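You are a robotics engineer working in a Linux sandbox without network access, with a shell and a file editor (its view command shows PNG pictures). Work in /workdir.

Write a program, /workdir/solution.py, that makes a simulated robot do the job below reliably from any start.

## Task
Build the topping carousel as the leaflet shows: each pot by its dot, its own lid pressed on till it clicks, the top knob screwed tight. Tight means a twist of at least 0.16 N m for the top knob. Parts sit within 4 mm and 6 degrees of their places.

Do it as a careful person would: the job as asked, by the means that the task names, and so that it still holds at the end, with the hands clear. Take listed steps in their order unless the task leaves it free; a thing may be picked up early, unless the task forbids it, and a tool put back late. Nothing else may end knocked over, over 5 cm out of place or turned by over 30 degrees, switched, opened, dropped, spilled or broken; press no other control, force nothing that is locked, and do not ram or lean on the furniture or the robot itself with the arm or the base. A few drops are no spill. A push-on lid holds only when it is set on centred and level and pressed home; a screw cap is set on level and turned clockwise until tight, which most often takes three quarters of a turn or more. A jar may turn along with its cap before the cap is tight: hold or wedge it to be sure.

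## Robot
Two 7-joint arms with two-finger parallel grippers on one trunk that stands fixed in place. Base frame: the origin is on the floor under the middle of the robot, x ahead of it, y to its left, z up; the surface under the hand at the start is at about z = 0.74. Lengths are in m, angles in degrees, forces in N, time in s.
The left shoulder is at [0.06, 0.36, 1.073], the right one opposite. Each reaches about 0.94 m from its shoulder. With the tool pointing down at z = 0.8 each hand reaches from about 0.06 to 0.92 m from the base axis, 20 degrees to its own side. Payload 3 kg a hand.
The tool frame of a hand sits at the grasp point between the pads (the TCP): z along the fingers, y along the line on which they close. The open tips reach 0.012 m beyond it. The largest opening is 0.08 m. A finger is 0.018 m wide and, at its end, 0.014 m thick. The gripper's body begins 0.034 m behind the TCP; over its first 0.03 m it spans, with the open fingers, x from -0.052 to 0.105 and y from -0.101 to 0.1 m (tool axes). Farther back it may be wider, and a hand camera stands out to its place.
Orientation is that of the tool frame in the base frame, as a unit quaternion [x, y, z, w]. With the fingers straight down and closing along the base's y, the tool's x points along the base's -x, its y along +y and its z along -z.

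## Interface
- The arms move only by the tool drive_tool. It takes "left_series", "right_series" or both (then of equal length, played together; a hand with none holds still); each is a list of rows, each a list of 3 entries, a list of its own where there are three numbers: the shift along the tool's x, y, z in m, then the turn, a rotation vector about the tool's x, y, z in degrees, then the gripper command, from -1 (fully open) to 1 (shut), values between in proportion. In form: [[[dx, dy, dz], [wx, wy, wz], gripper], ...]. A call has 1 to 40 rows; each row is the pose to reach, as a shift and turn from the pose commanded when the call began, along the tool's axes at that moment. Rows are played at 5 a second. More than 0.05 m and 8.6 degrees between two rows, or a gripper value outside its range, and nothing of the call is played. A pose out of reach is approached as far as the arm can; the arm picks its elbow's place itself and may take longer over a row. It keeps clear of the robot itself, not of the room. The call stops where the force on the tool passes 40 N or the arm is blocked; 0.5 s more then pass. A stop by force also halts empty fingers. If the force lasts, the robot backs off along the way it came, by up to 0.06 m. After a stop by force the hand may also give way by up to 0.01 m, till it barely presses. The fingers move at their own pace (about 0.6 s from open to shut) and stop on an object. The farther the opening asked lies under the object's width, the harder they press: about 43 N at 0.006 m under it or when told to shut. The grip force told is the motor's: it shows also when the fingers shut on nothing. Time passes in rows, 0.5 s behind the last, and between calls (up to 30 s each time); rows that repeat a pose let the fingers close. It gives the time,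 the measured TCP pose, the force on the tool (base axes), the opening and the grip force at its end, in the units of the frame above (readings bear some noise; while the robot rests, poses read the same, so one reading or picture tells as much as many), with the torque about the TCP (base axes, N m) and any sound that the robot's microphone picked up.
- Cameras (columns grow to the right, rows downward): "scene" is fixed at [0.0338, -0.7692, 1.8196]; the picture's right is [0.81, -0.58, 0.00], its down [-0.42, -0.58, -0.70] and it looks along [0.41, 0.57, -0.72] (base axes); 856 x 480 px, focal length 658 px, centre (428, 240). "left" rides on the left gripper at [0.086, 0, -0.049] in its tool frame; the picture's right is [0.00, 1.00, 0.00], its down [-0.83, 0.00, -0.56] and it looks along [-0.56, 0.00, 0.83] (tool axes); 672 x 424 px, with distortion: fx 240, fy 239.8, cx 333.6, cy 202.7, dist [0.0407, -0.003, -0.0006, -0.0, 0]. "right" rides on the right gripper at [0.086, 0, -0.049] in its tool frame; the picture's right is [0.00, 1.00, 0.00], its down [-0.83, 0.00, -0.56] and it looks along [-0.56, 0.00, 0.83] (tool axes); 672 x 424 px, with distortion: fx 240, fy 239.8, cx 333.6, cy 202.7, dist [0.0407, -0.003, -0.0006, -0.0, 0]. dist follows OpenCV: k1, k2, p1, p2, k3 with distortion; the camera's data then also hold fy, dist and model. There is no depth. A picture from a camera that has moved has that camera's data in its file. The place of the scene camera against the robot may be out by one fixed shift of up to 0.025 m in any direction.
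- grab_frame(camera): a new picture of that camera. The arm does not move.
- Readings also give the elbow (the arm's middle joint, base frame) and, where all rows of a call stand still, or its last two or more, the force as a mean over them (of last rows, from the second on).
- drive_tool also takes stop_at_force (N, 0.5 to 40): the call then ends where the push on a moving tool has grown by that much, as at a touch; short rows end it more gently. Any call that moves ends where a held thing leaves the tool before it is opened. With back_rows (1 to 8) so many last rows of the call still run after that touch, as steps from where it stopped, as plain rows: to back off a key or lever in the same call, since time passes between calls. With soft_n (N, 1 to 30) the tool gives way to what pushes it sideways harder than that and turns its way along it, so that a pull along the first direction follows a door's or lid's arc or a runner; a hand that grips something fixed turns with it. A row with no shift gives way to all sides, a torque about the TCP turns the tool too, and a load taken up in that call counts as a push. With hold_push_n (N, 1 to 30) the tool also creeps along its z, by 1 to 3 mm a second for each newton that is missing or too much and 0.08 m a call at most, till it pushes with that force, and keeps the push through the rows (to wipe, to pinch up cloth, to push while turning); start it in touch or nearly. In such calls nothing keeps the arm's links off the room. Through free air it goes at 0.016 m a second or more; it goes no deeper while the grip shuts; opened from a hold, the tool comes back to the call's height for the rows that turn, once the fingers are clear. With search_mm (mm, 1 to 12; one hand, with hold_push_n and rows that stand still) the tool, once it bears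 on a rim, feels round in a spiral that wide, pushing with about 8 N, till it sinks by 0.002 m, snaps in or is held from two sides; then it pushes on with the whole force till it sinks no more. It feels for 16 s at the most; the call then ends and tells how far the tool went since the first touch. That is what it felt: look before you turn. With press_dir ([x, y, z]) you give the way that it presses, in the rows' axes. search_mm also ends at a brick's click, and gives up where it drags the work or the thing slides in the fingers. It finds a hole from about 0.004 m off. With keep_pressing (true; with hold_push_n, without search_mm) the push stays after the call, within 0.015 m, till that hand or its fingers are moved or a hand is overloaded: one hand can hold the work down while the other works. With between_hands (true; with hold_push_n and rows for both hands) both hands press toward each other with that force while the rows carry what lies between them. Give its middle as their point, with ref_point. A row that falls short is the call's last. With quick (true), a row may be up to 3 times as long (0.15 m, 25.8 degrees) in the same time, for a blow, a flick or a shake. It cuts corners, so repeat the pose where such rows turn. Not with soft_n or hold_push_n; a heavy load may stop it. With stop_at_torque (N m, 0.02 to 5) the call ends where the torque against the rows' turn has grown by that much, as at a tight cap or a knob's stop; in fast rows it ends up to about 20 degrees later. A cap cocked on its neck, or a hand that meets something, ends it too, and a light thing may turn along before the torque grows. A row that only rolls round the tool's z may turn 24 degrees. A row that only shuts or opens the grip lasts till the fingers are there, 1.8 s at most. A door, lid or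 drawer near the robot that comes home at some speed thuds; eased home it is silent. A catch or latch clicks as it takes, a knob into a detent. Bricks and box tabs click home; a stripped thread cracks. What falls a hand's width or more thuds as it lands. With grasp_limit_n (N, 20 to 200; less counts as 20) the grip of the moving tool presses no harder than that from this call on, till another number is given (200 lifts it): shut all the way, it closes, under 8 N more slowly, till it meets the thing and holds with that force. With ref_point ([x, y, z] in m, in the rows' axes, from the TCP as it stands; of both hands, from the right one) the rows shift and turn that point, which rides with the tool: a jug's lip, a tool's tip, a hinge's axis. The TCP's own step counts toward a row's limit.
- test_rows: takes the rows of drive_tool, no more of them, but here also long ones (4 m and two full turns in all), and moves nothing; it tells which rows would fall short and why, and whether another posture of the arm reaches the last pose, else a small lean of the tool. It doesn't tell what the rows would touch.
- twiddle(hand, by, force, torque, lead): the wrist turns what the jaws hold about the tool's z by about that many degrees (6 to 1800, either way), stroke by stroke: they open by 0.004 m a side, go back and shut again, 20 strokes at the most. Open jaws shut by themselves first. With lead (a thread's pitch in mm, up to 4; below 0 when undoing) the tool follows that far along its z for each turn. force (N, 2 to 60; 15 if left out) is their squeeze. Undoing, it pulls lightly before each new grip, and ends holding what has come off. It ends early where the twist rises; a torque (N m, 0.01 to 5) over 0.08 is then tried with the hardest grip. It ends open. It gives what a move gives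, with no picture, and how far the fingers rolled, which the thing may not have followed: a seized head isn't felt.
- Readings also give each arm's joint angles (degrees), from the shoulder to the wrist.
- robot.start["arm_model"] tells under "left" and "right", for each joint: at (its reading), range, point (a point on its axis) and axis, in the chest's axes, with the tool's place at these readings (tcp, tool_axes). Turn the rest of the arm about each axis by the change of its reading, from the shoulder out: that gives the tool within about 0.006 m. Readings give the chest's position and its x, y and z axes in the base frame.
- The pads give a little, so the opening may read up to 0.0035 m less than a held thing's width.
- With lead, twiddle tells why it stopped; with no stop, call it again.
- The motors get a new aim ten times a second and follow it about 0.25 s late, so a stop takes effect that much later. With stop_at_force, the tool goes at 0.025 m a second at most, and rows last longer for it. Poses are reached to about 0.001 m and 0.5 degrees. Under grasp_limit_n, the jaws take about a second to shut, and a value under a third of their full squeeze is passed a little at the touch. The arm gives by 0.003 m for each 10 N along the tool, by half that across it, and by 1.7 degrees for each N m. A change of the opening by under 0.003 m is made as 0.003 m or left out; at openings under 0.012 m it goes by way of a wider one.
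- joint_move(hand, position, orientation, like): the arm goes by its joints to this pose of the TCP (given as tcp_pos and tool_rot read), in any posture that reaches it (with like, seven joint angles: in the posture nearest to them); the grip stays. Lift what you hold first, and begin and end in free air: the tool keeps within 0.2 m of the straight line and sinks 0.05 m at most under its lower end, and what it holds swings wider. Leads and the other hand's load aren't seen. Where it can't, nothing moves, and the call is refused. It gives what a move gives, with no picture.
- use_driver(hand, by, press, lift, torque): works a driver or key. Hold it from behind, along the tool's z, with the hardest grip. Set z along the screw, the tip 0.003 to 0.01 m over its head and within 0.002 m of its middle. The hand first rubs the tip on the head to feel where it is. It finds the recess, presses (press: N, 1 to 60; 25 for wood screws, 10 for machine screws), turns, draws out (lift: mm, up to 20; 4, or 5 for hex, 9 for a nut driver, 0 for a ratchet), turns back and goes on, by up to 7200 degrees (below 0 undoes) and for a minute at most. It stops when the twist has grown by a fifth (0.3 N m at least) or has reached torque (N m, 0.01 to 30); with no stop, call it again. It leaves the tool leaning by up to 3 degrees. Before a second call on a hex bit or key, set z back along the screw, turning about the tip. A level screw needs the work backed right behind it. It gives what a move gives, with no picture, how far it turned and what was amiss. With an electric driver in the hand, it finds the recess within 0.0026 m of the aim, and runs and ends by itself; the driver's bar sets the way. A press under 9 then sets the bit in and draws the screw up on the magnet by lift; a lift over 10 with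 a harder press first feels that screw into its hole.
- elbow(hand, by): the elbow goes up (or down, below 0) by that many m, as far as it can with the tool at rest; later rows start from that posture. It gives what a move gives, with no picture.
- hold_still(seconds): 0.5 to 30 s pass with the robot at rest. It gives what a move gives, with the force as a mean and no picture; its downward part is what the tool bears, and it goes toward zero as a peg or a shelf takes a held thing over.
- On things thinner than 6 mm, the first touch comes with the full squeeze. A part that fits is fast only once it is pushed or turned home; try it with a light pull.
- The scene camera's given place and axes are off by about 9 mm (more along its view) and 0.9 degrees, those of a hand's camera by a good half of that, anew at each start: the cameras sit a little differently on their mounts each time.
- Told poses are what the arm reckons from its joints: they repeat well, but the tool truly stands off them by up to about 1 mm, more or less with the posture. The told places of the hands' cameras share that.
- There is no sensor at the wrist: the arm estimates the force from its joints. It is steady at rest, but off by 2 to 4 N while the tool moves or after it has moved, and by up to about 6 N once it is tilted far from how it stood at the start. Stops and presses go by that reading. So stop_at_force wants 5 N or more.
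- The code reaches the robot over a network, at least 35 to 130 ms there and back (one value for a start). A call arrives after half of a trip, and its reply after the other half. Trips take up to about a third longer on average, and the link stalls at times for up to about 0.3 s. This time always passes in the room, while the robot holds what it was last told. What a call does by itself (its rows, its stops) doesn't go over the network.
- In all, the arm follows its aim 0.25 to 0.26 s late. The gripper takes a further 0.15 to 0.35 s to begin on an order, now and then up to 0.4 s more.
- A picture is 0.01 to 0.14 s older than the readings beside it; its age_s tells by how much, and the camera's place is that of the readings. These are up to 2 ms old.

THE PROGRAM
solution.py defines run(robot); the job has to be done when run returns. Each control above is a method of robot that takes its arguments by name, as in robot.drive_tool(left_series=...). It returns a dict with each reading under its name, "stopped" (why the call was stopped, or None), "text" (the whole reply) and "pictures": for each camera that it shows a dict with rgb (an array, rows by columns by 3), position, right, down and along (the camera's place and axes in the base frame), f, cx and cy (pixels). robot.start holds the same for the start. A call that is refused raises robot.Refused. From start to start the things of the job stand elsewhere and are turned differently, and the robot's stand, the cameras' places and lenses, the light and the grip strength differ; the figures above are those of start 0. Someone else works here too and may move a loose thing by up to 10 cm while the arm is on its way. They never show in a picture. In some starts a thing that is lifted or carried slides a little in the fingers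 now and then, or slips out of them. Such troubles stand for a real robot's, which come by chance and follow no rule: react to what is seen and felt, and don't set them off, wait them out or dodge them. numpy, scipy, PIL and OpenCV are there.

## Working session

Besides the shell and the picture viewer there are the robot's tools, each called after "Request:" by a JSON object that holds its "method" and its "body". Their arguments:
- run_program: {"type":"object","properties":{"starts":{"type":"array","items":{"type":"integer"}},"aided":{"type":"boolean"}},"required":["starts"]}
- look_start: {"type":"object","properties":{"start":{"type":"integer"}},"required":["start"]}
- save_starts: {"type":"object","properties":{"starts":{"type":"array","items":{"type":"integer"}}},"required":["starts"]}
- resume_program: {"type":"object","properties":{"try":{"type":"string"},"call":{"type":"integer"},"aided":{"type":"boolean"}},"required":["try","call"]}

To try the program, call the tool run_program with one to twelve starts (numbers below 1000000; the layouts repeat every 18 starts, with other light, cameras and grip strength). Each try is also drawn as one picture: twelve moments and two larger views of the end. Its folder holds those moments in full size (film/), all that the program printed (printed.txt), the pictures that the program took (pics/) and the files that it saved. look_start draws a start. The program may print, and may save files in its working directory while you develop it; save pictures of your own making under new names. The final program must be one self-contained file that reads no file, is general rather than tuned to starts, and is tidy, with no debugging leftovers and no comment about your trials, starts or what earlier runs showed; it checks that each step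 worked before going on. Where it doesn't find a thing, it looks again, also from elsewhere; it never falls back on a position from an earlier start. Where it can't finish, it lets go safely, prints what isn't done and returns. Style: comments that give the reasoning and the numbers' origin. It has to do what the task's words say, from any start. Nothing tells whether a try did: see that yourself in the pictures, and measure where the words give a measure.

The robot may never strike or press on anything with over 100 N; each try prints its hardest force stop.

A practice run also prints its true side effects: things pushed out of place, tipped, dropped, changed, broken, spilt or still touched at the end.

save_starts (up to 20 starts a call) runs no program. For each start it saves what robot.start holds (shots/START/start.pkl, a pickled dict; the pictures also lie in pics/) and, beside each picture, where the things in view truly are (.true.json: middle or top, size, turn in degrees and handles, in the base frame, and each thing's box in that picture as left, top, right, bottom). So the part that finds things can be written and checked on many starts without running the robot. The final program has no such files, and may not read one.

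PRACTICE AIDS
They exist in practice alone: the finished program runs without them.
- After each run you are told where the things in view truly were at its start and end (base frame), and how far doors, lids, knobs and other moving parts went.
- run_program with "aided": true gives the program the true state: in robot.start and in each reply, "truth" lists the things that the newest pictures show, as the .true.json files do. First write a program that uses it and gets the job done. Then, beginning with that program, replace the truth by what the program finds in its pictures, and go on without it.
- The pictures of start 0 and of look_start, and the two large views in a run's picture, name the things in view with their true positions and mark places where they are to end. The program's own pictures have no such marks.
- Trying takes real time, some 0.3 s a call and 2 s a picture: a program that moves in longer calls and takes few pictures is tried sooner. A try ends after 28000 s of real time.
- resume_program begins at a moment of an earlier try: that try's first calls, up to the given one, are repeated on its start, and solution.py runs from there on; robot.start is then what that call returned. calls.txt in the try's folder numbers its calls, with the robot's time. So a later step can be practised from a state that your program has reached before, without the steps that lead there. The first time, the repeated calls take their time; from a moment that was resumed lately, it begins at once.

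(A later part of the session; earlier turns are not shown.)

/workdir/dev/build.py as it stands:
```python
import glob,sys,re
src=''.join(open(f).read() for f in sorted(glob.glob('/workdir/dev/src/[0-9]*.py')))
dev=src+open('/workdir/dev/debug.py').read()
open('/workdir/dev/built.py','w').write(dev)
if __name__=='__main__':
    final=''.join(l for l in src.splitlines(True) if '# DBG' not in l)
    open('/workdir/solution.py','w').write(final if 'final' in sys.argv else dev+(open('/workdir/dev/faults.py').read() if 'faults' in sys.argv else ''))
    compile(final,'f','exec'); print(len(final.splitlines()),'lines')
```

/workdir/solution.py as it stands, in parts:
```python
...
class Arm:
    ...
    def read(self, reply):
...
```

```bash
cd /workdir; sed -n 12,26p runs/050_start111/calls.txt | cut -c1-150; cat dev/src/40_arm.py
```

```text
12 23.1 s drive_tool
13 23.2 s grab_frame
14 27.1 s drive_tool
15 27.2 s grab_frame
16 30.8 s drive_tool
17 30.9 s grab_frame
18 34.6 s drive_tool
19 34.7 s grab_frame
20 41.8 s drive_tool
21 44.7 s drive_tool
22 44.9 s grab_frame
23 49.3 s drive_tool
24 49.4 s grab_frame
25 53.5 s drive_tool
26 53.6 s grab_frame
# ---------------------------------------------------------------------------- moving

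SAG = 0.02               # a thing can slide this far down between the pads before it drops out
LOOK_HEIGHT = 1.1        # at this height the hand is clear of everything on the table
# Where a hand waits while the other one works, and its yaw there.
PARKING = {"left": (np.array([0.33, 0.47, 1.15]), 0), "right": (np.array([0.33, -0.55, 1.15]), -20)}


class Chain:
    """An arm's joints, to judge poses before the arm is sent there."""

    def __init__(self, model, chest):
        self.at, self.range = np.radians(model["at"]), np.array(model["range"], float)
        self.points = np.array(model["point"]) + chest
        self.axes = np.array(model["axis"]) / np.linalg.norm(model["axis"], axis=1)[:, None]
        self.cross = np.cross(np.eye(3), self.axes[:, None])
        self.tcp = np.array(model["tcp"]) + chest
        self.tool = Rotation.from_matrix(np.transpose(model["tool_axes"])).as_matrix()
        self.shoulder, self.sense = self.points[0], -np.sign(self.axes[0, 2])

    def forward(self, angles):
        turn, shift = np.tile(np.eye(3), (len(angles), 1, 1)), np.zeros((len(angles), 3))
        points, axes = [], []
        for point, axis, cross, angle in zip(self.points, self.axes, self.cross, (angles - self.at).T):
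            points.append(turn @ point + shift)
            axes.append(turn @ axis)
            angle = angle[:, None, None]
            turn = turn @ (np.eye(3) + np.sin(angle) * cross + (1 - np.cos(angle)) * (cross @ cross))
            shift = points[-1] - turn @ point
        return turn @ self.tcp + shift, turn @ self.tool, np.stack(points, 1), np.stack(axes, 1)

    def solve(self, tcps, yaws, tools):
        """How strained the arm is at each pose (infinite if out of reach), and its joints'
        angles there, with the elbow straight up."""
        azimuth = np.arctan2(*(tcps - self.shoulder).T[1::-1])
        angles = np.tile(np.radians([0, 30, 0, 110, 0, 50, 0]), (len(tcps), 1))
        angles[:, 0], angles[:, 6] = -self.sense * azimuth, self.sense * (np.radians(yaws) - azimuth)
        for damping in [1e-3] * 7 + [3e-5] * 7:
            tcp, tool, points, axes = self.forward(angles)
            # A radian counts as 0.2 m, the length of hand and wrist.
            twist = Rotation.from_matrix(tools @ tool.transpose(0, 2, 1)).as_rotvec()
            error = np.c_[tcps - tcp, 0.2 * twist]
            slopes = np.concatenate([np.cross(axes, tcp[:, None] - points), 0.2 * axes], 2)
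            slopes[:, 2] = 0
            normal = slopes.transpose(0, 2, 1) @ slopes + damping * np.eye(6)
            change = (slopes @ np.linalg.solve(normal, error[..., None]))[..., 0]
            angles += change / np.maximum(1, abs(change).max(1) / 0.4)[:, None]
            angles[:, 3] = np.maximum(angles[:, 3], np.radians(28))
        angles = np.degrees(angles)
        # The controller stops stretching 27 degrees short of the elbow's end. Elsewhere it may
        # pick a slightly different posture, so strain begins well before a joint's end.
        low, high = self.range.T
        spare = np.minimum(angles - low - [8, 8, 0, 28, 8, 8, 8], high - angles - 8)
        strain = (np.maximum([37, 27, 0, 28, 37, 32, 39] - spare, 0) ** 2).sum(1) / 25 ** 2
        feasible = (np.linalg.norm(error, axis=1) < 0.002) & (spare > 0).all(1)
        return np.where(feasible, strain, np.inf), angles


class Arm:
    """One arm. Rows count from the pose last commanded, which no reply tells, so it is
    tracked here as the aim."""

    def __init__(self, robot, side):
        self.robot, self.side = robot, side
        self.chain = Chain(robot.start["arm_model"][side], np.array(robot.start["chest position"]))
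        self.heard, self.parked = "", False
        # The other arm's shoulder and the middle of its parked hand.
        self.neighbour = np.array([self.chain.shoulder * [1, -1, 1],
                                   PARKING["right" if side == "left" else "left"][0] + 0.08 * UP])
        # The thing in the fingers: its place and axes in the tool frame, and the opening on it.
        self.held = self.hold = self.span = None
        self.read(robot.start)
        self.aim, self.aim_tool, self.opening = self.tcp, self.tool, OPEN
        picture = robot.start["pictures"].get(side) or self.picture()
        self.camera = Camera(picture, self.tcp, self.tool)

    def read(self, reply):
        self.tcp = np.array(reply[f"{self.side}_tcp_pos"])
        self.tool = Rotation.from_quat(reply[f"{self.side}_tool_rot"]).as_matrix()
        self.width = reply[f"{self.side}_width"]
        self.force = np.array(reply[f"{self.side}_contact_force"])
        self.joints = reply[f"{self.side}_joint angles"]
        self.heard += str(reply.get("heard") or "")
        if self.held:
            self.held.pos = self.tcp + self.tool @ self.hold[0]
            self.held.rot = self.tool @ self.hold[1]

    def take(self, thing):
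        """From now on the thing rides with the tool, as it lies now."""
        self.held, self.span = thing, self.width
        self.hold = (thing.pos - self.tcp) @ self.tool, self.tool.T @ thing.rot

    def load(self):
        """Points on the held thing, in the tool frame. One whose pose is in doubt may hang lower."""
        if not self.held:
            return np.zeros((0, 3))
        points = self.hold[0] + self.held.shape.skin @ self.hold[1].T
        return np.vstack([points, points - SAG * self.tool[2]]) if self.held.doubted else points

    def tcp_for(self, place, tool=None):
        """Where the TCP has to be to put the held thing's underside at this place."""
        return place - (self.aim_tool if tool is None else tool) @ self.hold[0]

    def picture(self):
        return self.robot.grab_frame(camera=self.side)["pictures"][self.side]

    def look(self):
        return View(self.picture(), self.camera, self.width)

    def angles(self):
        """Yaw and pitch of the aim. The yaw counts on past 180 as the last joint does."""
        rough = bearing(self.aim - self.chain.shoulder) + self.chain.sense * self.joints[6]
        yaw = rough + wrap(bearing(self.aim_tool[:, 1]) - 90 - rough)
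        return yaw, np.degrees(np.arcsin(self.aim_tool[:, 2] @ heading(yaw)))

    def pose(self):
        return np.array([*self.aim, *self.angles()])

    def order(self, control, **arguments):
        try:
            reply = getattr(self.robot, control)(**arguments)
        except self.robot.Refused as refusal:
            raise Trouble(f"the robot refused: {refusal}") from refusal
        self.read(reply)
        return reply

    def move(self, place=None, yaw=None, pitch=None, opening=None, step=0.045, rest=0, via=(), **options):
        """Go in straight lines, then stay for some rows. True if a touch ended the move."""
        start, goal = self.pose(), self.pose()
        for part, value in ((slice(3), place), (3, yaw), (4, pitch)):
            goal[part] = start[part] if value is None else value
        self.opening = self.opening if opening is None else opening
        self.parked = False
        poses = []
        for a, b in itertools.pairwise([start, *via, goal]):
            # A row may turn 8.6 degrees; 7 leaves room to take out a small sideways lean.
            count = int(max(np.linalg.norm((b - a)[:3]) / step, np.linalg.norm((b - a)[3:]) / 7)) + 1
            poses.extend(np.linspace(a, b, count + 1)[1:])
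        poses = np.array(poses + [goal] * rest)
        while len(poses):
            # A call takes 40 rows, and its turns have to stay under half a turn.
            count = (np.linalg.norm(poses[:40, 3:] - poses[0, 3:], axis=1) < 150).sum()
            if self.play(poses[:count], options):
                return True
            poses = poses[count:]
        return False

    def play(self, poses, options):
        origin, tools = self.aim, tool_rotation(poses[:, 3], poses[:, 4])
        turns = Rotation.from_matrix(self.aim_tool.T @ tools).as_rotvec(degrees=True)
        grip = float(np.clip(1 - 2 * self.opening / OPEN, -1, 1))
        rows = [[shift.tolist(), turn.tolist(), grip]
                for shift, turn in zip((poses[:, :3] - origin) @ self.aim_tool, turns)]
        reply = self.order("drive_tool", **{f"{self.side}_series": rows}, **options)
        note(self, reply, poses[-1], options)  # DBG
        stopped = reply["stopped"]
        short = "out of reach" in reply["text"] and np.linalg.norm(self.tcp - poses[-1, :3]) > 0.003
        self.aim, self.aim_tool = poses[-1, :3], tools[-1]
        if stopped and "row's line" in stopped:
            along = (self.aim - origin) / (np.linalg.norm(self.aim - origin) + 1e-9)
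            self.aim = origin + along * (along @ (self.tcp - origin))
        elif stopped or short or "search_mm" in options:
            self.aim, self.aim_tool = self.tcp, self.tool
        else:
            self.follow_reading()
        if self.held and self.width < self.span - 0.006:
            self.held.doubted, self.held = True, None
            raise Trouble("it slipped out of the fingers")
        if short:
            raise Trouble("a pose was out of reach")
        if stopped and not options:
            raise Trouble(stopped)
        return bool(stopped)

    def unwind(self, place, yaw):
        """Rise clear of everything and go to a place by the joints, to end with the elbow up.
        False if the robot finds no way."""
        tool = tool_rotation([yaw], [0])
        quaternion = Rotation.from_matrix(tool[0]).as_quat().tolist()
        # A stop farther ahead leaves the arm more room.
        for stop in place + np.outer([0, 0.05, 0.1, 0.15, 0.2], heading(0)):
            with contextlib.suppress(Trouble):
                if self.aim[2] < LOOK_HEIGHT - 0.005:
                    self.withdraw(LOOK_HEIGHT)
                angles = self.chain.solve(stop[None], [yaw], tool)[1][0]
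                reply = self.order("joint_move", hand=self.side, position=stop.tolist(),
                                   orientation=quaternion, like=angles.tolist())
                self.aim, self.aim_tool = stop, tool[0]
                self.follow_reading()
                note("straighten", self.side, self.joints, apart(stop, place), reply["stopped"] or "")  # DBG
                if not reply["stopped"]:
                    if apart(stop, place):
                        self.move(place)
                    return True
            note("no joint way", self.side, self.joints)  # DBG
            with contextlib.suppress(Trouble):     # a raised elbow is nearer to where it should end
                self.order("elbow", hand=self.side, by=0.3)
        return False

    def follow_reading(self):
        """The tool scatters by 0.5 mm about the commanded pose, so a reading corrects the aim
        only in part, unless they differ by much more, as they do after a push."""
        gap = self.tcp - self.aim
        turn = Rotation.from_matrix(self.tool @ self.aim_tool.T).as_rotvec()
        self.aim = self.aim + gap * (1 if np.linalg.norm(gap) > 0.003 else 0.15)
        turn *= 1 if np.linalg.norm(turn) > np.radians(2) else 0.15
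        self.aim_tool = Rotation.from_rotvec(turn).as_matrix() @ self.aim_tool

    def lower(self, z, step=0.0015, force=6):
        """Lower the held thing's underside to z, or till it touches. Contacts are stiff
        (3.3 N a mm) and a stop comes 0.3 s late, hence the short steps."""
        return self.move(self.tcp_for(at_height(self.aim + self.aim_tool @ self.hold[0], z)),
                         step=step, stop_at_force=force)

    def feel_along(self, *places, force=7):
        """Go slowly from place to place. False if a touch ends the way early."""
        return not any(self.move(place, step=0.005, stop_at_force=force) for place in places)

    def rise(self, by):
        self.move(self.aim + by * UP, step=0.025, rest=1)

    def withdraw(self, z):
        """Raise the hand to at least z. An arm that is stretched too far for that draws in a little."""
        for _ in range(6):
            try:
                return self.rise(max(0, z - self.aim[2]))
            except Trouble:
                with contextlib.suppress(Trouble):
                    self.move(self.aim - 0.02 * heading(bearing(self.aim - self.chain.shoulder)))
        raise Trouble(f"the {self.side} hand could not be raised")

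    def twiddle(self, degrees, torque):
        """Turn the knob down its M8 thread (1.25 mm a turn). True if it would go no farther:
        the twist reached that torque, or the pads slipped, as they do from about 0.35 N m on."""
        reply = self.order("twiddle", hand=self.side, by=degrees, force=30, torque=torque, lead=1.25)
        self.aim, self.aim_tool, self.opening = self.tcp, self.tool, self.width
        note("twiddle", self.tcp, self.width, reply.get("fingers rolled"), reply["stopped"], reply.get("heard"), reply[f"{self.side}_torque"], reply["text"][-200:].split("strokes")[-1].replace("\n", "|"))  # DBG
        stopped = reply["stopped"]
        if stopped and "torque" not in stopped and "too hard" not in stopped:
            raise Trouble(stopped)
        return bool(stopped)

    def let_go(self):
        """Open no wider than it takes: the neighbours are close."""
        self.held = None
        self.move(opening=self.span + CLEARANCE, rest=2)

    def body(self, poses, width):
        """For poses (x, y, z, yaw, pitch): the strain, and points all over hand, load and forearm."""
        tools = tool_rotation(poses[:, 3], poses[:, 4])
        strain, angles = self.chain.solve(poses[:, :3], poses[:, 3], tools)
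        joints, axes = self.chain.forward(np.radians(angles))[2:]
        pads_shut = finger_boxes(width - CLEARANCE)[[0, 3]]
        own = np.vstack([surface([*finger_boxes(width), *pads_shut], 0.006), BODY, self.load()])
        back = axes[:, 4] * self.chain.sense
        wrist = np.stack([np.cross(axes[:, 5], back), axes[:, 5], back], 1)
        points = np.hstack([poses[:, None, :3] + own @ tools.transpose(0, 2, 1),
                            joints[:, 4:5] + FOREARM @ wrist, joints[:, 3:4] + 0.08 * HALF_BALL])
        # Shoulder and hand are each about 0.1 m in radius, and the controller keeps a gap to them.
        near = np.linalg.norm(points[:, ::7, None] - self.neighbour, axis=3).min((1, 2))
        return strain + 8 * ramp(near, 0.2, 0.13), points
```

Request:
{"method": "resume_program", "body": {"try": "050_start111", "call": 20}}

```text
start 111: the program ran to its end; ended at 1097 s after 368 calls; force stops 0; side effects: none; picture: runs/052_start111/film.png
truly, at the start (base frame, m): marble foot middle [0.622, 0.141, 0.829], turned -159.0 degrees; bearing ring middle [0.546, 0.661, 0.746], turned -24.0 degrees; turntable middle [0.606, 0.408, 0.764], turned -90.0 degrees; salsa pot middle [0.603, -0.144, 0.765], turned -90.0 degrees; sour cream pot middle [0.685, -0.046, 0.765], turned -27.0 degrees; guacamole pot middle [0.405, -0.107, 0.761], turned 116.0 degrees; cheese dip pot middle [0.685, -0.144, 0.765], turned -90.0 degrees; pickled onion pot middle [0.595, -0.053, 0.765], turned -107.0 degrees; sweet corn pot middle [0.521, -0.144, 0.765], turned -90.0 degrees; spacer column middle [0.397, 0.276, 0.77], turned 85.0 degrees; bottle tier middle [0.773, 0.39, 0.759], turned -90.0 degrees; red sauce bottle middle [0.779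, -0.328, 0.789], turned -128.0 degrees; green sauce bottle middle [0.89, 0.042, 0.785], turned -79.0 degrees; red lid middle [0.521, -0.308, 0.751], turned -90.0 degrees; white lid middle [0.603, -0.226, 0.751], turned -90.0 degrees; green lid middle [0.685, -0.308, 0.751], turned -90.0 degrees
truly, at the end (base frame, m): marble foot middle [0.679, 0.11, 0.829], turned -159.0 degrees; turntable middle [0.68, 0.11, 0.796], turned -95.0 degrees; salsa pot middle [0.671, 0.023, 0.802], turned -93.0 degrees; sour cream pot middle [0.75, 0.06, 0.802], turned -22.0 degrees; cheese dip pot middle [0.687, 0.195, 0.802], turned -133.0 degrees; pickled onion pot middle [0.609, 0.16, 0.802], turned -21.0 degrees; sweet corn pot middle [0.601, 0.074, 0.802], turned -35.0 degrees; spacer column middle [0.679, 0.109, 0.846], turned 96.0 degrees; bottle tier middle [0.679, 0.11, 0.89], turned -96.0 degrees; red sauce bottle middle [0.684, 0.164, 0.925], turned -128.0 degrees; green sauce bottle middle [0.675, 0.056, 0.925], turned -147.0 degrees; red lid middle [0.671, 0.023, 0.82], turned -99.0 degrees; white lid middle [0.75, 0.06, 0.82], turned -89.0 degrees; green lid middle [0.758, 0.146, 0.82], turned -88.0 degrees; orange lid middle [0.687, 0.195, 0.82], turned -40.0 degrees; purple lid middle [0.609, 0.16, 0.82], turned -91.0 degrees
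The carousel is built.
```

```bash
cd /workdir; grep -n "=====\|fetch\|TROUBLE" runs/052_start111/notes.txt | cut -c1-160 | head -14; grep -n -A22 "fetch early" runs/052_start111/notes.txt | cut -c1-190
```

```text
261: 37  115.3 ===== ring advance
283: 52  177.2 ===== turntable advance
284: 52  177.2 fetch early green bottle
300: 63  214.2 ===== turntable advance
324: 80  260.3 ===== yellow pot advance
346: 93  288.5 ===== purple pot advance
368:106  318.1 ===== orange pot advance
390:119  344.9 ===== green pot advance
412:132  373.4 ===== white pot advance
434:145  397.1 ===== red pot advance
460:162  431.6 ===== yellow lid advance
485:176  464.0 ===== purple lid advance
510:190  496.3 ===== orange lid advance
538:206  538.4 ===== green lid advance
284: 52  177.2 fetch early green bottle
285- 52  177.2 grip green bottle (6.29, 'left', -40.0, 30.0, 1.0, -40.0)
286- 52  177.2 grip green bottle (5.4, 'left', -40.0, 30.0, 1.0, -120.0)
287- 52  177.2 route left cost 0.41 top 0.949 low 0.913 aside 0.00 n 16
288- 53  193.9     mv l goal [0.8851 0.0458 0.9106] -40/30 err [-0.  -0.4 -0.1] F [-1.2 -1.4  2.6] w 0.0369 j [  7  69  27  46 -18  40 -18]  
289- 54  193.9 confirm green bottle [0.8888 0.0412 0.7403] [-0.9 -0.8  0. ] yaw 0.0 tilt 0.0 e 0.58 c 0.73
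290- 55  197.2     mv l goal [0.8842 0.0451 0.8523] -40/30 err [ 0.2  0.1 -0.4] F [-1.3 -0.9  2.6] w 0.0369 j [  8  76  26  42 -17  38 -20] stop_at_f=7 
291- 56  197.2 confirm green bottle [0.8889 0.0412 0.7407] [0.1 0.  0.4] yaw 0.0 tilt 0.0 e 0.62 c 0.65
292- 57  199.0     mv l goal [0.8843 0.0451 0.836 ] -40/30 err [-0.3 -0.4 -0.6] F [-2.3 -0.1  2.2] w 0.0369 j [  9  78  26  40 -17  37 -20] stop_at_f=7 
293- 58  200.8     mv l goal [0.8843 0.045  0.8359] -40/30 err [-0.3 -0.2 -0.4] F [-2.4 -0.1  2.5] w 0.02 j [  9  78  26  40 -17  37 -20]  
294- 58  200.8 route left cost 2.00 top 0.869 low 0.849 aside 0.18 n 22
295- 59  208.6     mv l goal [0.44   0.08   0.8488] -120/30 err [-0.2  0.4 -1.5] F [-0.1  0.5  1.4] w 0.02 j [-48  47  69 142 -29  29 -77]  
296- 60  211.2     mv l goal [0.44   0.08   0.8328] -120/30 err [-0.  -0.4  4. ] F [-0.1  0.6  3.4] w 0.02 j [-47  48  67 141 -30  28 -77] stop_at_f=6 stopped in row 10 (left hand): touch
297- 61  212.8     mv l goal [0.44   0.08   0.8368] -120/30 err [ 0.  -0.4  0. ] F [-0.2  0.9  3.2] w 0.0359 j [-47  48  67 141 -30  28 -77]  
298- 62  214.2     mv l goal [0.44   0.08   0.9118] -120/30 err [-0.7  0.2 -0.1] F [0.5 0.7 2.3] w 0.0359 j [-58  45  82 142 -25  38 -77]  
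299- 63  214.2 confirm green bottle [0.4373 0.073  0.7411] [-0.  -0.3  1.1] yaw -79.8 tilt 0.0 e 0.57 c 0.70
300- 63  214.2 ===== turntable advance
301- 63  214.2 grip turntable (0.0, 'left', -140.0, -40.0, 0.0, -140.1)
302- 64  219.8     mv l goal [0.4399 0.08   1.1   ] -120/30 err [-0.7 -0.5  0.4] F [0.1 1.5 1.4] w 0.0359 j [-74  47 111 132 -16  62 -70]  
303- 65  224.3 straighten left [-22.7, -50.0, 0.4, 149.5, 0.4, 80.4, -22.5] 0 
304- 65  224.3 route left cost 0.54 top 1.150 low 0.866 aside 0.00 n 22
305- 66  230.9     mv l goal [0.606  0.4069 0.8515] -140/-40 err [ 0.3 -0.1 -0.3] F [-1.5 -0.8  1.5] w 0.0499 j [  -7   19    2  132 -104   23  -48]  
306- 67  230.9 confirm turntable [0.6052 0.4061 0.744 ] [-0.8 -0.8  0. ] yaw 90.1 tilt 0.0 e 0.88 c 0.87
```

View /workdir/runs/052_start111/film.png

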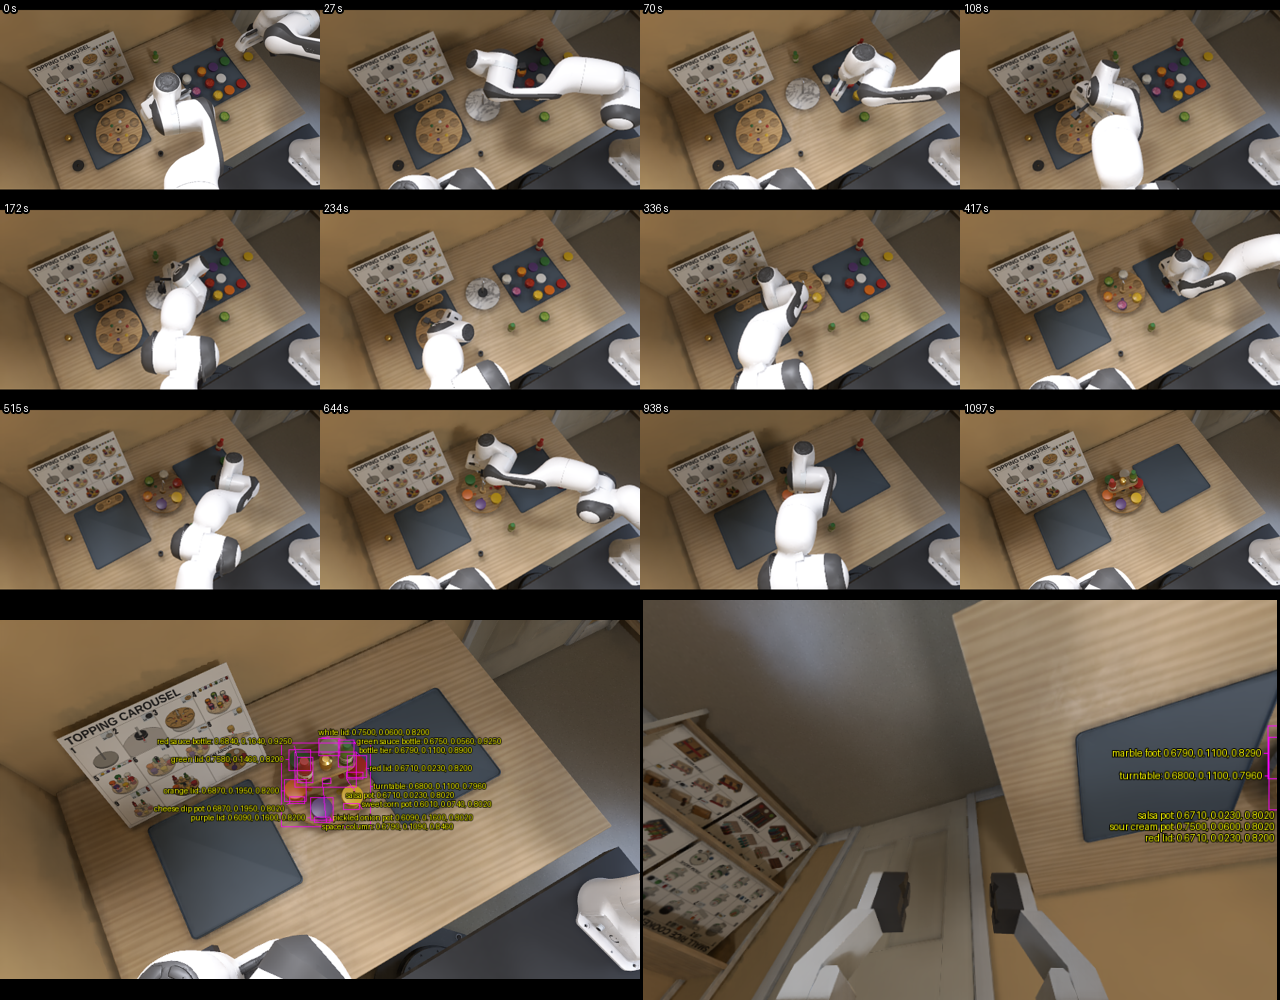

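```bash
cd /workdir; cp -r dev/src dev/src_v11; python3 dev/build.py final; grep -n "DBG\|note(\|pickle\|open(\|truth\|imwrite\|TODO" solution.py; awk 'length>108' solution.py | wc -l; python3 -m pyflakes solution.py 2>&1 | head; python3 - <<'EOF'
import ast,re
src=open('/workdir/solution.py').read(); t=ast.parse(src)
names=[n.name for n in ast.walk(t) if isinstance(n,(ast.FunctionDef,ast.ClassDef))]
names+=[x.id for n in t.body if isinstance(n,ast.Assign) for tg in n.targets for x in ast.walk(tg) if isinstance(x,ast.Name)]
for n in sorted(set(names)):
    if len(re.findall(r'\b'+n+r'\b',src))<2: print('unused',n)
# locals that are assigned but never read
for f in ast.walk(t):
    if isinstance(f,ast.FunctionDef):
        st={x.id for x in ast.walk(f) if isinstance(x,ast.Name) and isinstance(x.ctx,ast.Store)}
        ld={x.id for x in ast.walk(f) if isinstance(x,ast.Name) and isinstance(x.ctx,ast.Load)}
        if st-ld-{'_'}: print(f.name,st-ld)
EOF
grep -n -i "start [0-9]\|trial run\|earlier run\|tried in\|in practice" solution.py; md5sum solution.py
```

```text
2133 lines
273:        keep = view.sees(points) & self.in_the_open(points, view, others)
286:    def in_the_open(self, points, view, others):
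597:        points = points[view.sees(points) & thing.in_the_open(points, view, others)]
624:    shown = view.sees(points) & lid.in_the_open(points, view, others)
1385:            shown = view.sees(track) & turntable.in_the_open(track, view, self.known())
0
python3.13: No module named pyflakes
unused __getitem__
ec7c2e3df60353d1b781b6a8d8fb0ba4  solution.py
```

```bash
cd /workdir; sed -n 74,420p solution.py
```

```text
# ---------------------------------------------------------------------------- the parts

# The turntable's dots, counter-clockwise from its own x axis, as the leaflet draws them.
DOTS = ("orange", "purple", "yellow", "red", "white", "green")
ORDER = ("ring", "turntable",
         *(f"{colour} {kind}" for kind in ("pot", "lid")
           for colour in ("yellow", "purple", "orange", "green", "white", "red")),
         "spacer", "tier", "knob", "green bottle", "red bottle")
FLAT = ("turntable", "tier")                   # the two wide parts, whose yaw matters
WELL_CIRCLE, DOT_CIRCLE = 0.087, 0.047
TIER_WELL = 0.054        # from the tier's bore to either bottle well


def circle(radius, z, x=0.0, y=0.0, start=0.0, sweep=360.0):
    """Points and tangents along a level circle or arc."""
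    count = max(4, int(np.clip(radius / 0.0008, 16, 90) * sweep / 360))
    angle = np.radians(start + (np.arange(count) + 0.5) * sweep / count)
    cos, sin = np.cos(angle), np.sin(angle)
    return np.c_[x + radius * cos, y + radius * sin, z + 0 * cos, -sin, cos, 0 * cos]


def hidden(points, eye, cylinders):
    """Which points are hidden from the eye by upright cylinders (x, y, r, low, high)."""
    x, y, radius, low, high = cylinders.T
    ray = eye - points
    rise = np.where(abs(ray[:, 2:]) < 1e-6, 1e-6, ray[:, 2:])
    ends = (low - points[:, 2:]) / rise, (high - 2e-4 - points[:, 2:]) / rise
    first, last = np.maximum(np.minimum(*ends), 0), np.minimum(np.maximum(*ends), 1)
    dx, dy = x - points[:, :1], y - points[:, 1:2]
    nearest = (dx * ray[:, :1] + dy * ray[:, 1:2]) / ((ray[:, :2] ** 2).sum(1)[:, None] + 1e-12)
    nearest = np.minimum(np.maximum(nearest, first), last)
    miss = np.hypot(dx - nearest * ray[:, :1], dy - nearest * ray[:, 1:2])
    return ((first < last) & (miss < radius - 2e-4)).any(1)


class Shape:
    """A part's form, with the origin in the middle of its underside.

    profile: (radius, height) of its turned body; edges: its sharp edges;
    core: (radius, height) of level discs that show its colour;
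    grip: where along its axis it is held, and the opening read then;
    fallen: the same for when it has fallen over.
    """

    def __init__(self, profile, edges, core, grip=None, fallen=None, plates=()):
        self.profile, self.edges, self.core = np.array(profile), np.vstack(edges), core
        self.grip, self.fallen = grip, fallen or grip
        self.walls = np.array([(*a, *b) for a, b in itertools.pairwise(profile)
                               if b[1] - a[1] > 0.003])
        steps = [(0, 0, r0 + (r1 - r0) * (i + (r1 < r0)) / n,
                  z0 + (z1 - z0) * i / n, z0 + (z1 - z0) * (i + 1) / n)
                 for r0, z0, r1, z1 in self.walls
                 for n in [1 if r0 == r1 else 4] for i in range(n)]
        self.cylinders = np.array(steps + list(plates))
        self.pieces = [np.vstack([circle(radius, z, x, y)[:, :3] for z in (low, high)])
                       for x, y, radius, low, high in self.cylinders]
        self.sole, self.height = self.profile[0, 0], self.profile[-1, 1]
        self.radius = max(np.hypot(*piece[:, :2].T).max() for piece in self.pieces)
        underside = [circle(radius, 0)[:, :3] for radius in np.arange(0.01, self.sole, 0.02)]
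        self.skin = np.vstack(self.pieces + underside)[::2]

    def outline(self, eye):
        """Points and tangents of the edges and silhouettes that show from this eye."""
        parts = [self.edges]
        distance, azimuth = np.hypot(*eye[:2]), np.arctan2(eye[1], eye[0])
        for r0, z0, r1, z1 in self.walls:
            slope = (r1 - r0) / (z1 - z0)
            cosine = (r0 + slope * (eye[2] - z0)) / max(distance, 1e-6)
            if abs(cosine) < 0.95:
                along = np.linspace(0.15, 0.85, int(np.clip((z1 - z0) / 0.003, 3, 16)))
                radius, z = r0 + (r1 - r0) * along, z0 + (z1 - z0) * along
                for angle in azimuth + np.arccos(cosine) * np.array([-1, 1]):
                    cos, sin = np.cos(angle), np.sin(angle)
                    parts.append(np.c_[radius * cos, radius * sin, z,
                                       np.tile([slope * cos, slope * sin, 1], (len(z), 1))])
        parts = np.vstack(parts)
        return parts[~hidden(parts[:, :3], eye, self.cylinders)]


def around(radius, size, z):
    return [circle(size, z, *(radius * heading(60 * i))[:2]) for i in range(6)]


BORE = 0.0053
TIER_SIDES = np.array([(x, y, 0.014, 1, 0, 0) for x in np.linspace(-0.05, 0.05, 16)
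                       for y in (-0.027, 0.027)])
SHAPES = {
    "foot": Shape([(0.0943, 0), (0.0943, 0.024), (0.005, 0.024), (0.005, 0.166),
                   (0.004, 0.166), (0.004, 0.179)],
                  [circle(0.0943, 0.024)], [(0.085, 0.024)]),
    "ring": Shape([(0.027, 0), (0.027, 0.012)],
                  [circle(0.027, 0), circle(0.027, 0.012), circle(BORE, 0.012)],
                  [(0.023, 0.012)], grip=(0.0148, 0.0517), fallen=(0.006, 0.0525)),
    "turntable": Shape([(0.12, 0), (0.12, 0.014), (0.017, 0.014), (0.017, 0.04)],
                       [circle(0.12, 0.014), circle(0.017, 0.04), circle(BORE, 0.04),
                        *around(WELL_CIRCLE, 0.0245, 0.014), *around(DOT_CIRCLE, 0.0083, 0.014)],
                       [(0.11, 0.014)], grip=(0.0295, 0.0338)),
    "pot": Shape([(0.0228, 0), (0.0263, 0.0323), (0.0244, 0.0323), (0.0244, 0.043)],
                 [circle(0.0228, 0), circle(0.0263, 0.0323), circle(0.0244, 0.043),
                  circle(0.0218, 0.043)],
                 [(0.019, 0.012), (0.021, 0.04)], grip=(0.034, 0.0502), fallen=(0.03, 0.0502)),
    "lid": Shape([(0.028, 0), (0.028, 0.015)],
                 [circle(0.028, 0), circle(0.024, 0), circle(0.028, 0.015)],
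                 [(0.024, 0.015)], grip=(0.016, 0.054), fallen=(0.0075, 0.055)),
    "spacer": Shape([(0.013, 0), (0.013, 0.06)],
                    [circle(0.013, 0), circle(0.013, 0.06), circle(BORE, 0.06)],
                    [(0.01, 0.01), (0.01, 0.03), (0.01, 0.055)], grip=(0.045, 0.025)),
    "tier": Shape([(0.013, 0.014), (0.013, 0.03)],
                  [circle(0.013, 0.03), circle(BORE, 0.03), TIER_SIDES,
                   circle(0.019, 0.014, TIER_WELL), circle(0.019, 0.014, -TIER_WELL),
                   circle(0.027, 0.014, 0.053, 0, -90, 180), circle(0.027, 0.014, -0.053, 0, 90, 180)],
                  [(0.024, 0.014)], grip=(0.0285, 0.025),
                  plates=[(x, 0, 0.027, 0, 0.014) for x in np.linspace(-0.053, 0.053, 7)]),
    "knob": Shape([(0.0157, 0), (0.0157, 0.023), (0.0087, 0.0284)],
                  [circle(0.0157, 0), circle(0.004, 0), circle(0.0157, 0.023), circle(0.0087, 0.0284)],
                  [(0.012, 0.01), (0.012, 0.023)], grip=(0.016, 0.0313)),
    "bottle": Shape([(0.018, 0), (0.018, 0.0548), (0.0088, 0.07), (0.0088, 0.076),
                     (0.0098, 0.076), (0.0098, 0.09)],
                    [circle(0.018, 0.0015), circle(0.018, 0.019), circle(0.018, 0.042),
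                     circle(0.0098, 0.09)],
                    [(0.012, 0.008), (0.012, 0.055), (0.007, 0.082)],
                    grip=(0.082, 0.0204), fallen=(0.045, 0.0355)),
}
SPINDLE_TIP = TABLE_Z + SHAPES["foot"].height
# Height above the table of each part that goes on the spindle: the parts below it, added up.
STACK = {"ring": 0.024, "turntable": 0.036, "spacer": 0.076, "tier": 0.136, "knob": 0.166}


def dip(pitch):
    """How much lower a leaning fingertip (0.018 wide, 0.012 long) reaches than an upright one."""
    lean = np.radians(abs(pitch))
    return 0.009 * np.sin(lean) - 0.012 * (1 - np.cos(lean))


class Thing:
    """One part and what is known of its whereabouts."""

    def __init__(self, kind, colour):
        self.kind, self.colour, self.shape = kind, colour, SHAPES[kind]
        self.name = f"{colour} {kind}" if kind in ("pot", "lid", "bottle") else kind
        self.pos, self.rot = None, np.eye(3)
        self.done = self.doubted = False

    def put(self, pos, rot):
        """The same thing in another pose."""
        other = copy.copy(self)
        other.pos, other.rot = pos, rot
        return other

    def turn_over(self):
        self.pos, self.rot = self.to_base(self.shape.height * UP), self.rot * [1, -1, -1]

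    @property
    def yaw(self):
        return bearing(self.rot[:, 0])

    @property
    def tilt(self):
        return np.degrees(np.arccos(np.clip(self.rot[2, 2], -1, 1)))

    @property
    def plumb(self):
        """Whether its axis is taken to be exactly upright, either way up."""
        return abs(self.rot[2, 2]) > 1 - 1e-8

    @property
    def top(self):
        return self.to_base(self.shape.skin)[:, 2].max()

    @property
    def bottom(self):
        return self.to_base(self.shape.skin)[:, 2].min()

    @property
    def width(self):
        return (self.shape.grip if self.tilt < 35 else self.shape.fallen)[1]

    def grip_point(self, yaw, pitch, shallow):
        """Where the TCP goes. A shallow grip (up to 1) draws the hand back, to reach farther or
        to stay over a rim, but leaves 0.005 m of the thing's axis between the fingertips."""
        point = self.to_base([0, 0, (self.shape.grip if self.tilt < 35 else self.shape.fallen)[0]])
        if self.tilt < 35:
            point[2] += dip(pitch)
        else:
            point[2] = max(point[2], self.bottom + 0.016 + dip(pitch))
        crest = max(self.pos[2], self.to_base(self.shape.height * UP)[2])
        leeway = np.clip(crest + dip(pitch) - point[2] + 0.007, 0, 0.012)
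        return point - shallow * leeway * tool_rotation(yaw, pitch)[..., 2]

    def to_base(self, points):
        return self.pos + np.asarray(points) @ self.rot.T

    def to_own(self, points):
        return (points - self.pos) @ self.rot

    def outline(self, view, others=()):
        """Edge points and tangents that this view should show, in the base frame."""
        own = self.shape.outline(self.to_own(view.eye))
        points, tangents = self.to_base(own[:, :3]), own[:, 3:] @ self.rot.T
        keep = view.sees(points) & self.in_the_open(points, view, others)
        return points[keep], tangents[keep]

    def pierces(self, other):
        """Whether its axis, short of either end, goes through the other thing's underside."""
        ends = other.to_own(self.to_base(np.outer([0.004, self.shape.height - 0.004], UP)))
        lowest = other.shape.cylinders[other.shape.cylinders[:, 3] == 0]
        return hidden(ends[:1], ends[1], np.c_[lowest[:, :4], np.full(len(lowest), 0.002)])[0]

    def in_plain_view(self, view, others):
        whole = self.shape.outline(self.to_own(view.eye))
        return len(self.outline(view, others)[0]) > 0.7 * len(whole)

    def in_the_open(self, points, view, others):
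        shown = np.ones(len(points), bool)
        for other in others:
            if other.name != self.name and apart(other.pos, self.pos) < other.shape.radius + 0.15:
                shown &= ~hidden(other.to_own(points), other.to_own(view.eye), other.shape.cylinders)
        return shown

# ---------------------------------------------------------------------------- the hand

OPEN = 0.08
CLEARANCE = 0.016        # how much wider than a part the fingers open to pass it


def finger_boxes(width):
    """Both fingers as boxes (x, y, z from; x, y, z to): pad, slanted middle and root."""
    one = np.array([(-0.0095, 0, -0.006, 0.0095, 0.0145, 0.012),
                    (-0.0105, 0, -0.014, 0.0105, 0.020, -0.006),
                    (-0.0105, 0.008, -0.034, 0.0105, 0.025, -0.014)])
    one[:, [1, 4]] += width / 2
    return np.vstack([one, one[:, [0, 4, 2, 3, 1, 5]] * [1, -1, 1, 1, -1, 1]])


# Palm, the block opposite the camera, the camera on its stick, and the wrist.
BODY_BOXES = np.array([(-0.032, -0.102, -0.1, 0.032, 0.102, -0.034),
                       (-0.054, -0.045, -0.13, 0.0, 0.045, -0.044),
                       (0.072, -0.026, -0.09, 0.112, 0.026, -0.034),
                       (0.0, -0.02, -0.115, 0.1, 0.02, -0.08),
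                       (-0.05, -0.05, -0.27, 0.05, 0.05, -0.1)])


def corners(box):
    return np.array(list(itertools.product(*box.reshape(2, 3).T)))


def surface(boxes, spacing):
    """Points all over the faces of some boxes."""
    points = []
    for box in boxes:
        lines = [np.linspace(a, b, int((b - a) / spacing) + 2) for a, b in box.reshape(2, 3).T]
        grid = np.stack(np.meshgrid(*lines), -1).reshape(-1, 3)
        points.append(grid[((grid == box[:3]) | (grid == box[3:])).any(1)])
    return np.vstack(points)


# The points lie close enough for the spindle not to slip between them.
BODY = surface(BODY_BOXES, 0.012)
# From the wrist's middle, with y along the sixth joint's axis and z towards the elbow.
FOREARM = surface(np.array([(-0.055, -0.12, -0.04, 0.055, 0.12, 0.2),
                            (-0.06, -0.08, 0.2, 0.06, 0.08, 0.32)]), 0.014)
HALF_BALL = np.array([np.cos(drop) * heading(azimuth) - np.sin(drop) * UP
                      for drop in np.radians([0, 30, 60, 85]) for azimuth in range(0, 360, 30)])


# ---------------------------------------------------------------------------- seeing

# Hue (degrees), least saturation and least brightness of each colour after white balance.
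# The ranges take in both a pot and its filling.
HUES = {"red": (-12, 11, 0.55, 0.2), "orange": (17, 35, 0.66, 0.5),
        "yellow": (41, 58, 0.55, 0.5), "green": (66, 150, 0.35, 0.12),
        "purple": (-105, -24, 0.27, 0.2), "brass": (30, 52, 0.55, 0.25),
        "wood": (27, 42, 0.42, 0.35)}
SEEN = 0.25              # edges match by 0.3 to 0.9 on a part, and by less than this beside it
TABLE_TINT = np.array([1.12, 1.0, 0.82])       # the table's colour when marble shows neutral


def faint_slope(brightness):
    """The slope, in grey levels a pixel, of an edge that counts by half. The cameras' grain
    makes about 1 and the wood's figure up to 3 in full light; in shadow, all edges are fainter."""
    return np.clip(1 + 0.04 * brightness, 2, 5)


class Camera:
    """What is learnt about a hand camera: its true seat on the mount and its tint."""

    def __init__(self, picture, tcp, tool):
        eye, axes = self.told(picture)
        self.eye_in_tool, self.axes_in_tool = (eye - tcp) @ tool, tool.T @ axes
        self.forget()

    def forget(self):
        self.shift, self.turn, self.gain = np.zeros(3), np.eye(3), np.ones(3)
        self.doubt = 0.01                      # how far the seat may still be off

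    def set_seat(self, shift, turn, views):
        self.shift, self.turn = shift, turn
        for view in views:
            view.refresh()

    def fit_seat(self, views, anchor):
        """Fit the seat together with one large part.

        Seen from one side, the part's lower edge can pass for its rim, 0.025 m away, and the
        fit finds home only from within 0.012 m. So it starts from a grid of places.
        """
        fits = []
        for x, y in itertools.product(np.linspace(-0.03, 0.03, 5), repeat=2):
            self.set_seat(np.zeros(3), np.eye(3), views)
            trial = anchor.put(anchor.pos + [x, y, 0], anchor.rot)
            for reaches in ((12, 9, 6, 4), (3, 2, 1.5)):
                adjust(views, [trial], (0.02, 0.02, 0.002, 0, 0, 5), (), reaches, self)
            fits.append((evidence(views, trial)[0], trial.pos, trial.rot, self.shift, self.turn))
        _, anchor.pos, anchor.rot, shift, turn = max(fits, key=lambda fit: fit[0])
        self.set_seat(shift, turn, views)

    def balance(self, views):
        """Set the white balance from the strip of table in front of the trays."""
        floor = Floor(views)
        strip = (floor.x > 0.3) & (floor.x < 0.48) & (abs(floor.y - 0.15) < 0.45)
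        laid = [floor.seen(view, view.image, TABLE_Z) for view in views]
        colour = np.median(np.vstack([image[strip & (weight > 0.5)] for image, weight in laid]), 0)
        self.gain = TABLE_TINT / (colour / colour[1])
        for view in views:
            view.refresh()

    @staticmethod
    def told(picture):
        axes = np.column_stack([picture["right"], picture["down"], picture["along"]])
        return np.array(picture["position"], float), Rotation.from_matrix(axes).as_matrix()


class View:
    """A picture with the camera's place and the pose of the hand that took it."""

    def __init__(self, picture, camera, width):
        self.camera, self.width = camera, width
        self.told_eye, self.told_axes = camera.told(picture)
        self.tool = self.told_axes @ camera.axes_in_tool.T
        self.tcp = self.told_eye - self.tool @ camera.eye_in_tool
        self.focal = np.array([picture["f"], picture.get("fy", picture["f"])])
        self.centre = np.array([picture["cx"], picture["cy"]])
        self.lens = np.array(picture.get("dist", np.zeros(5)), float)
        self.image = cv2.GaussianBlur(picture["rgb"].astype(np.float32), (0, 0), 0.7)
        self.tensor = None
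        self.refresh()
```

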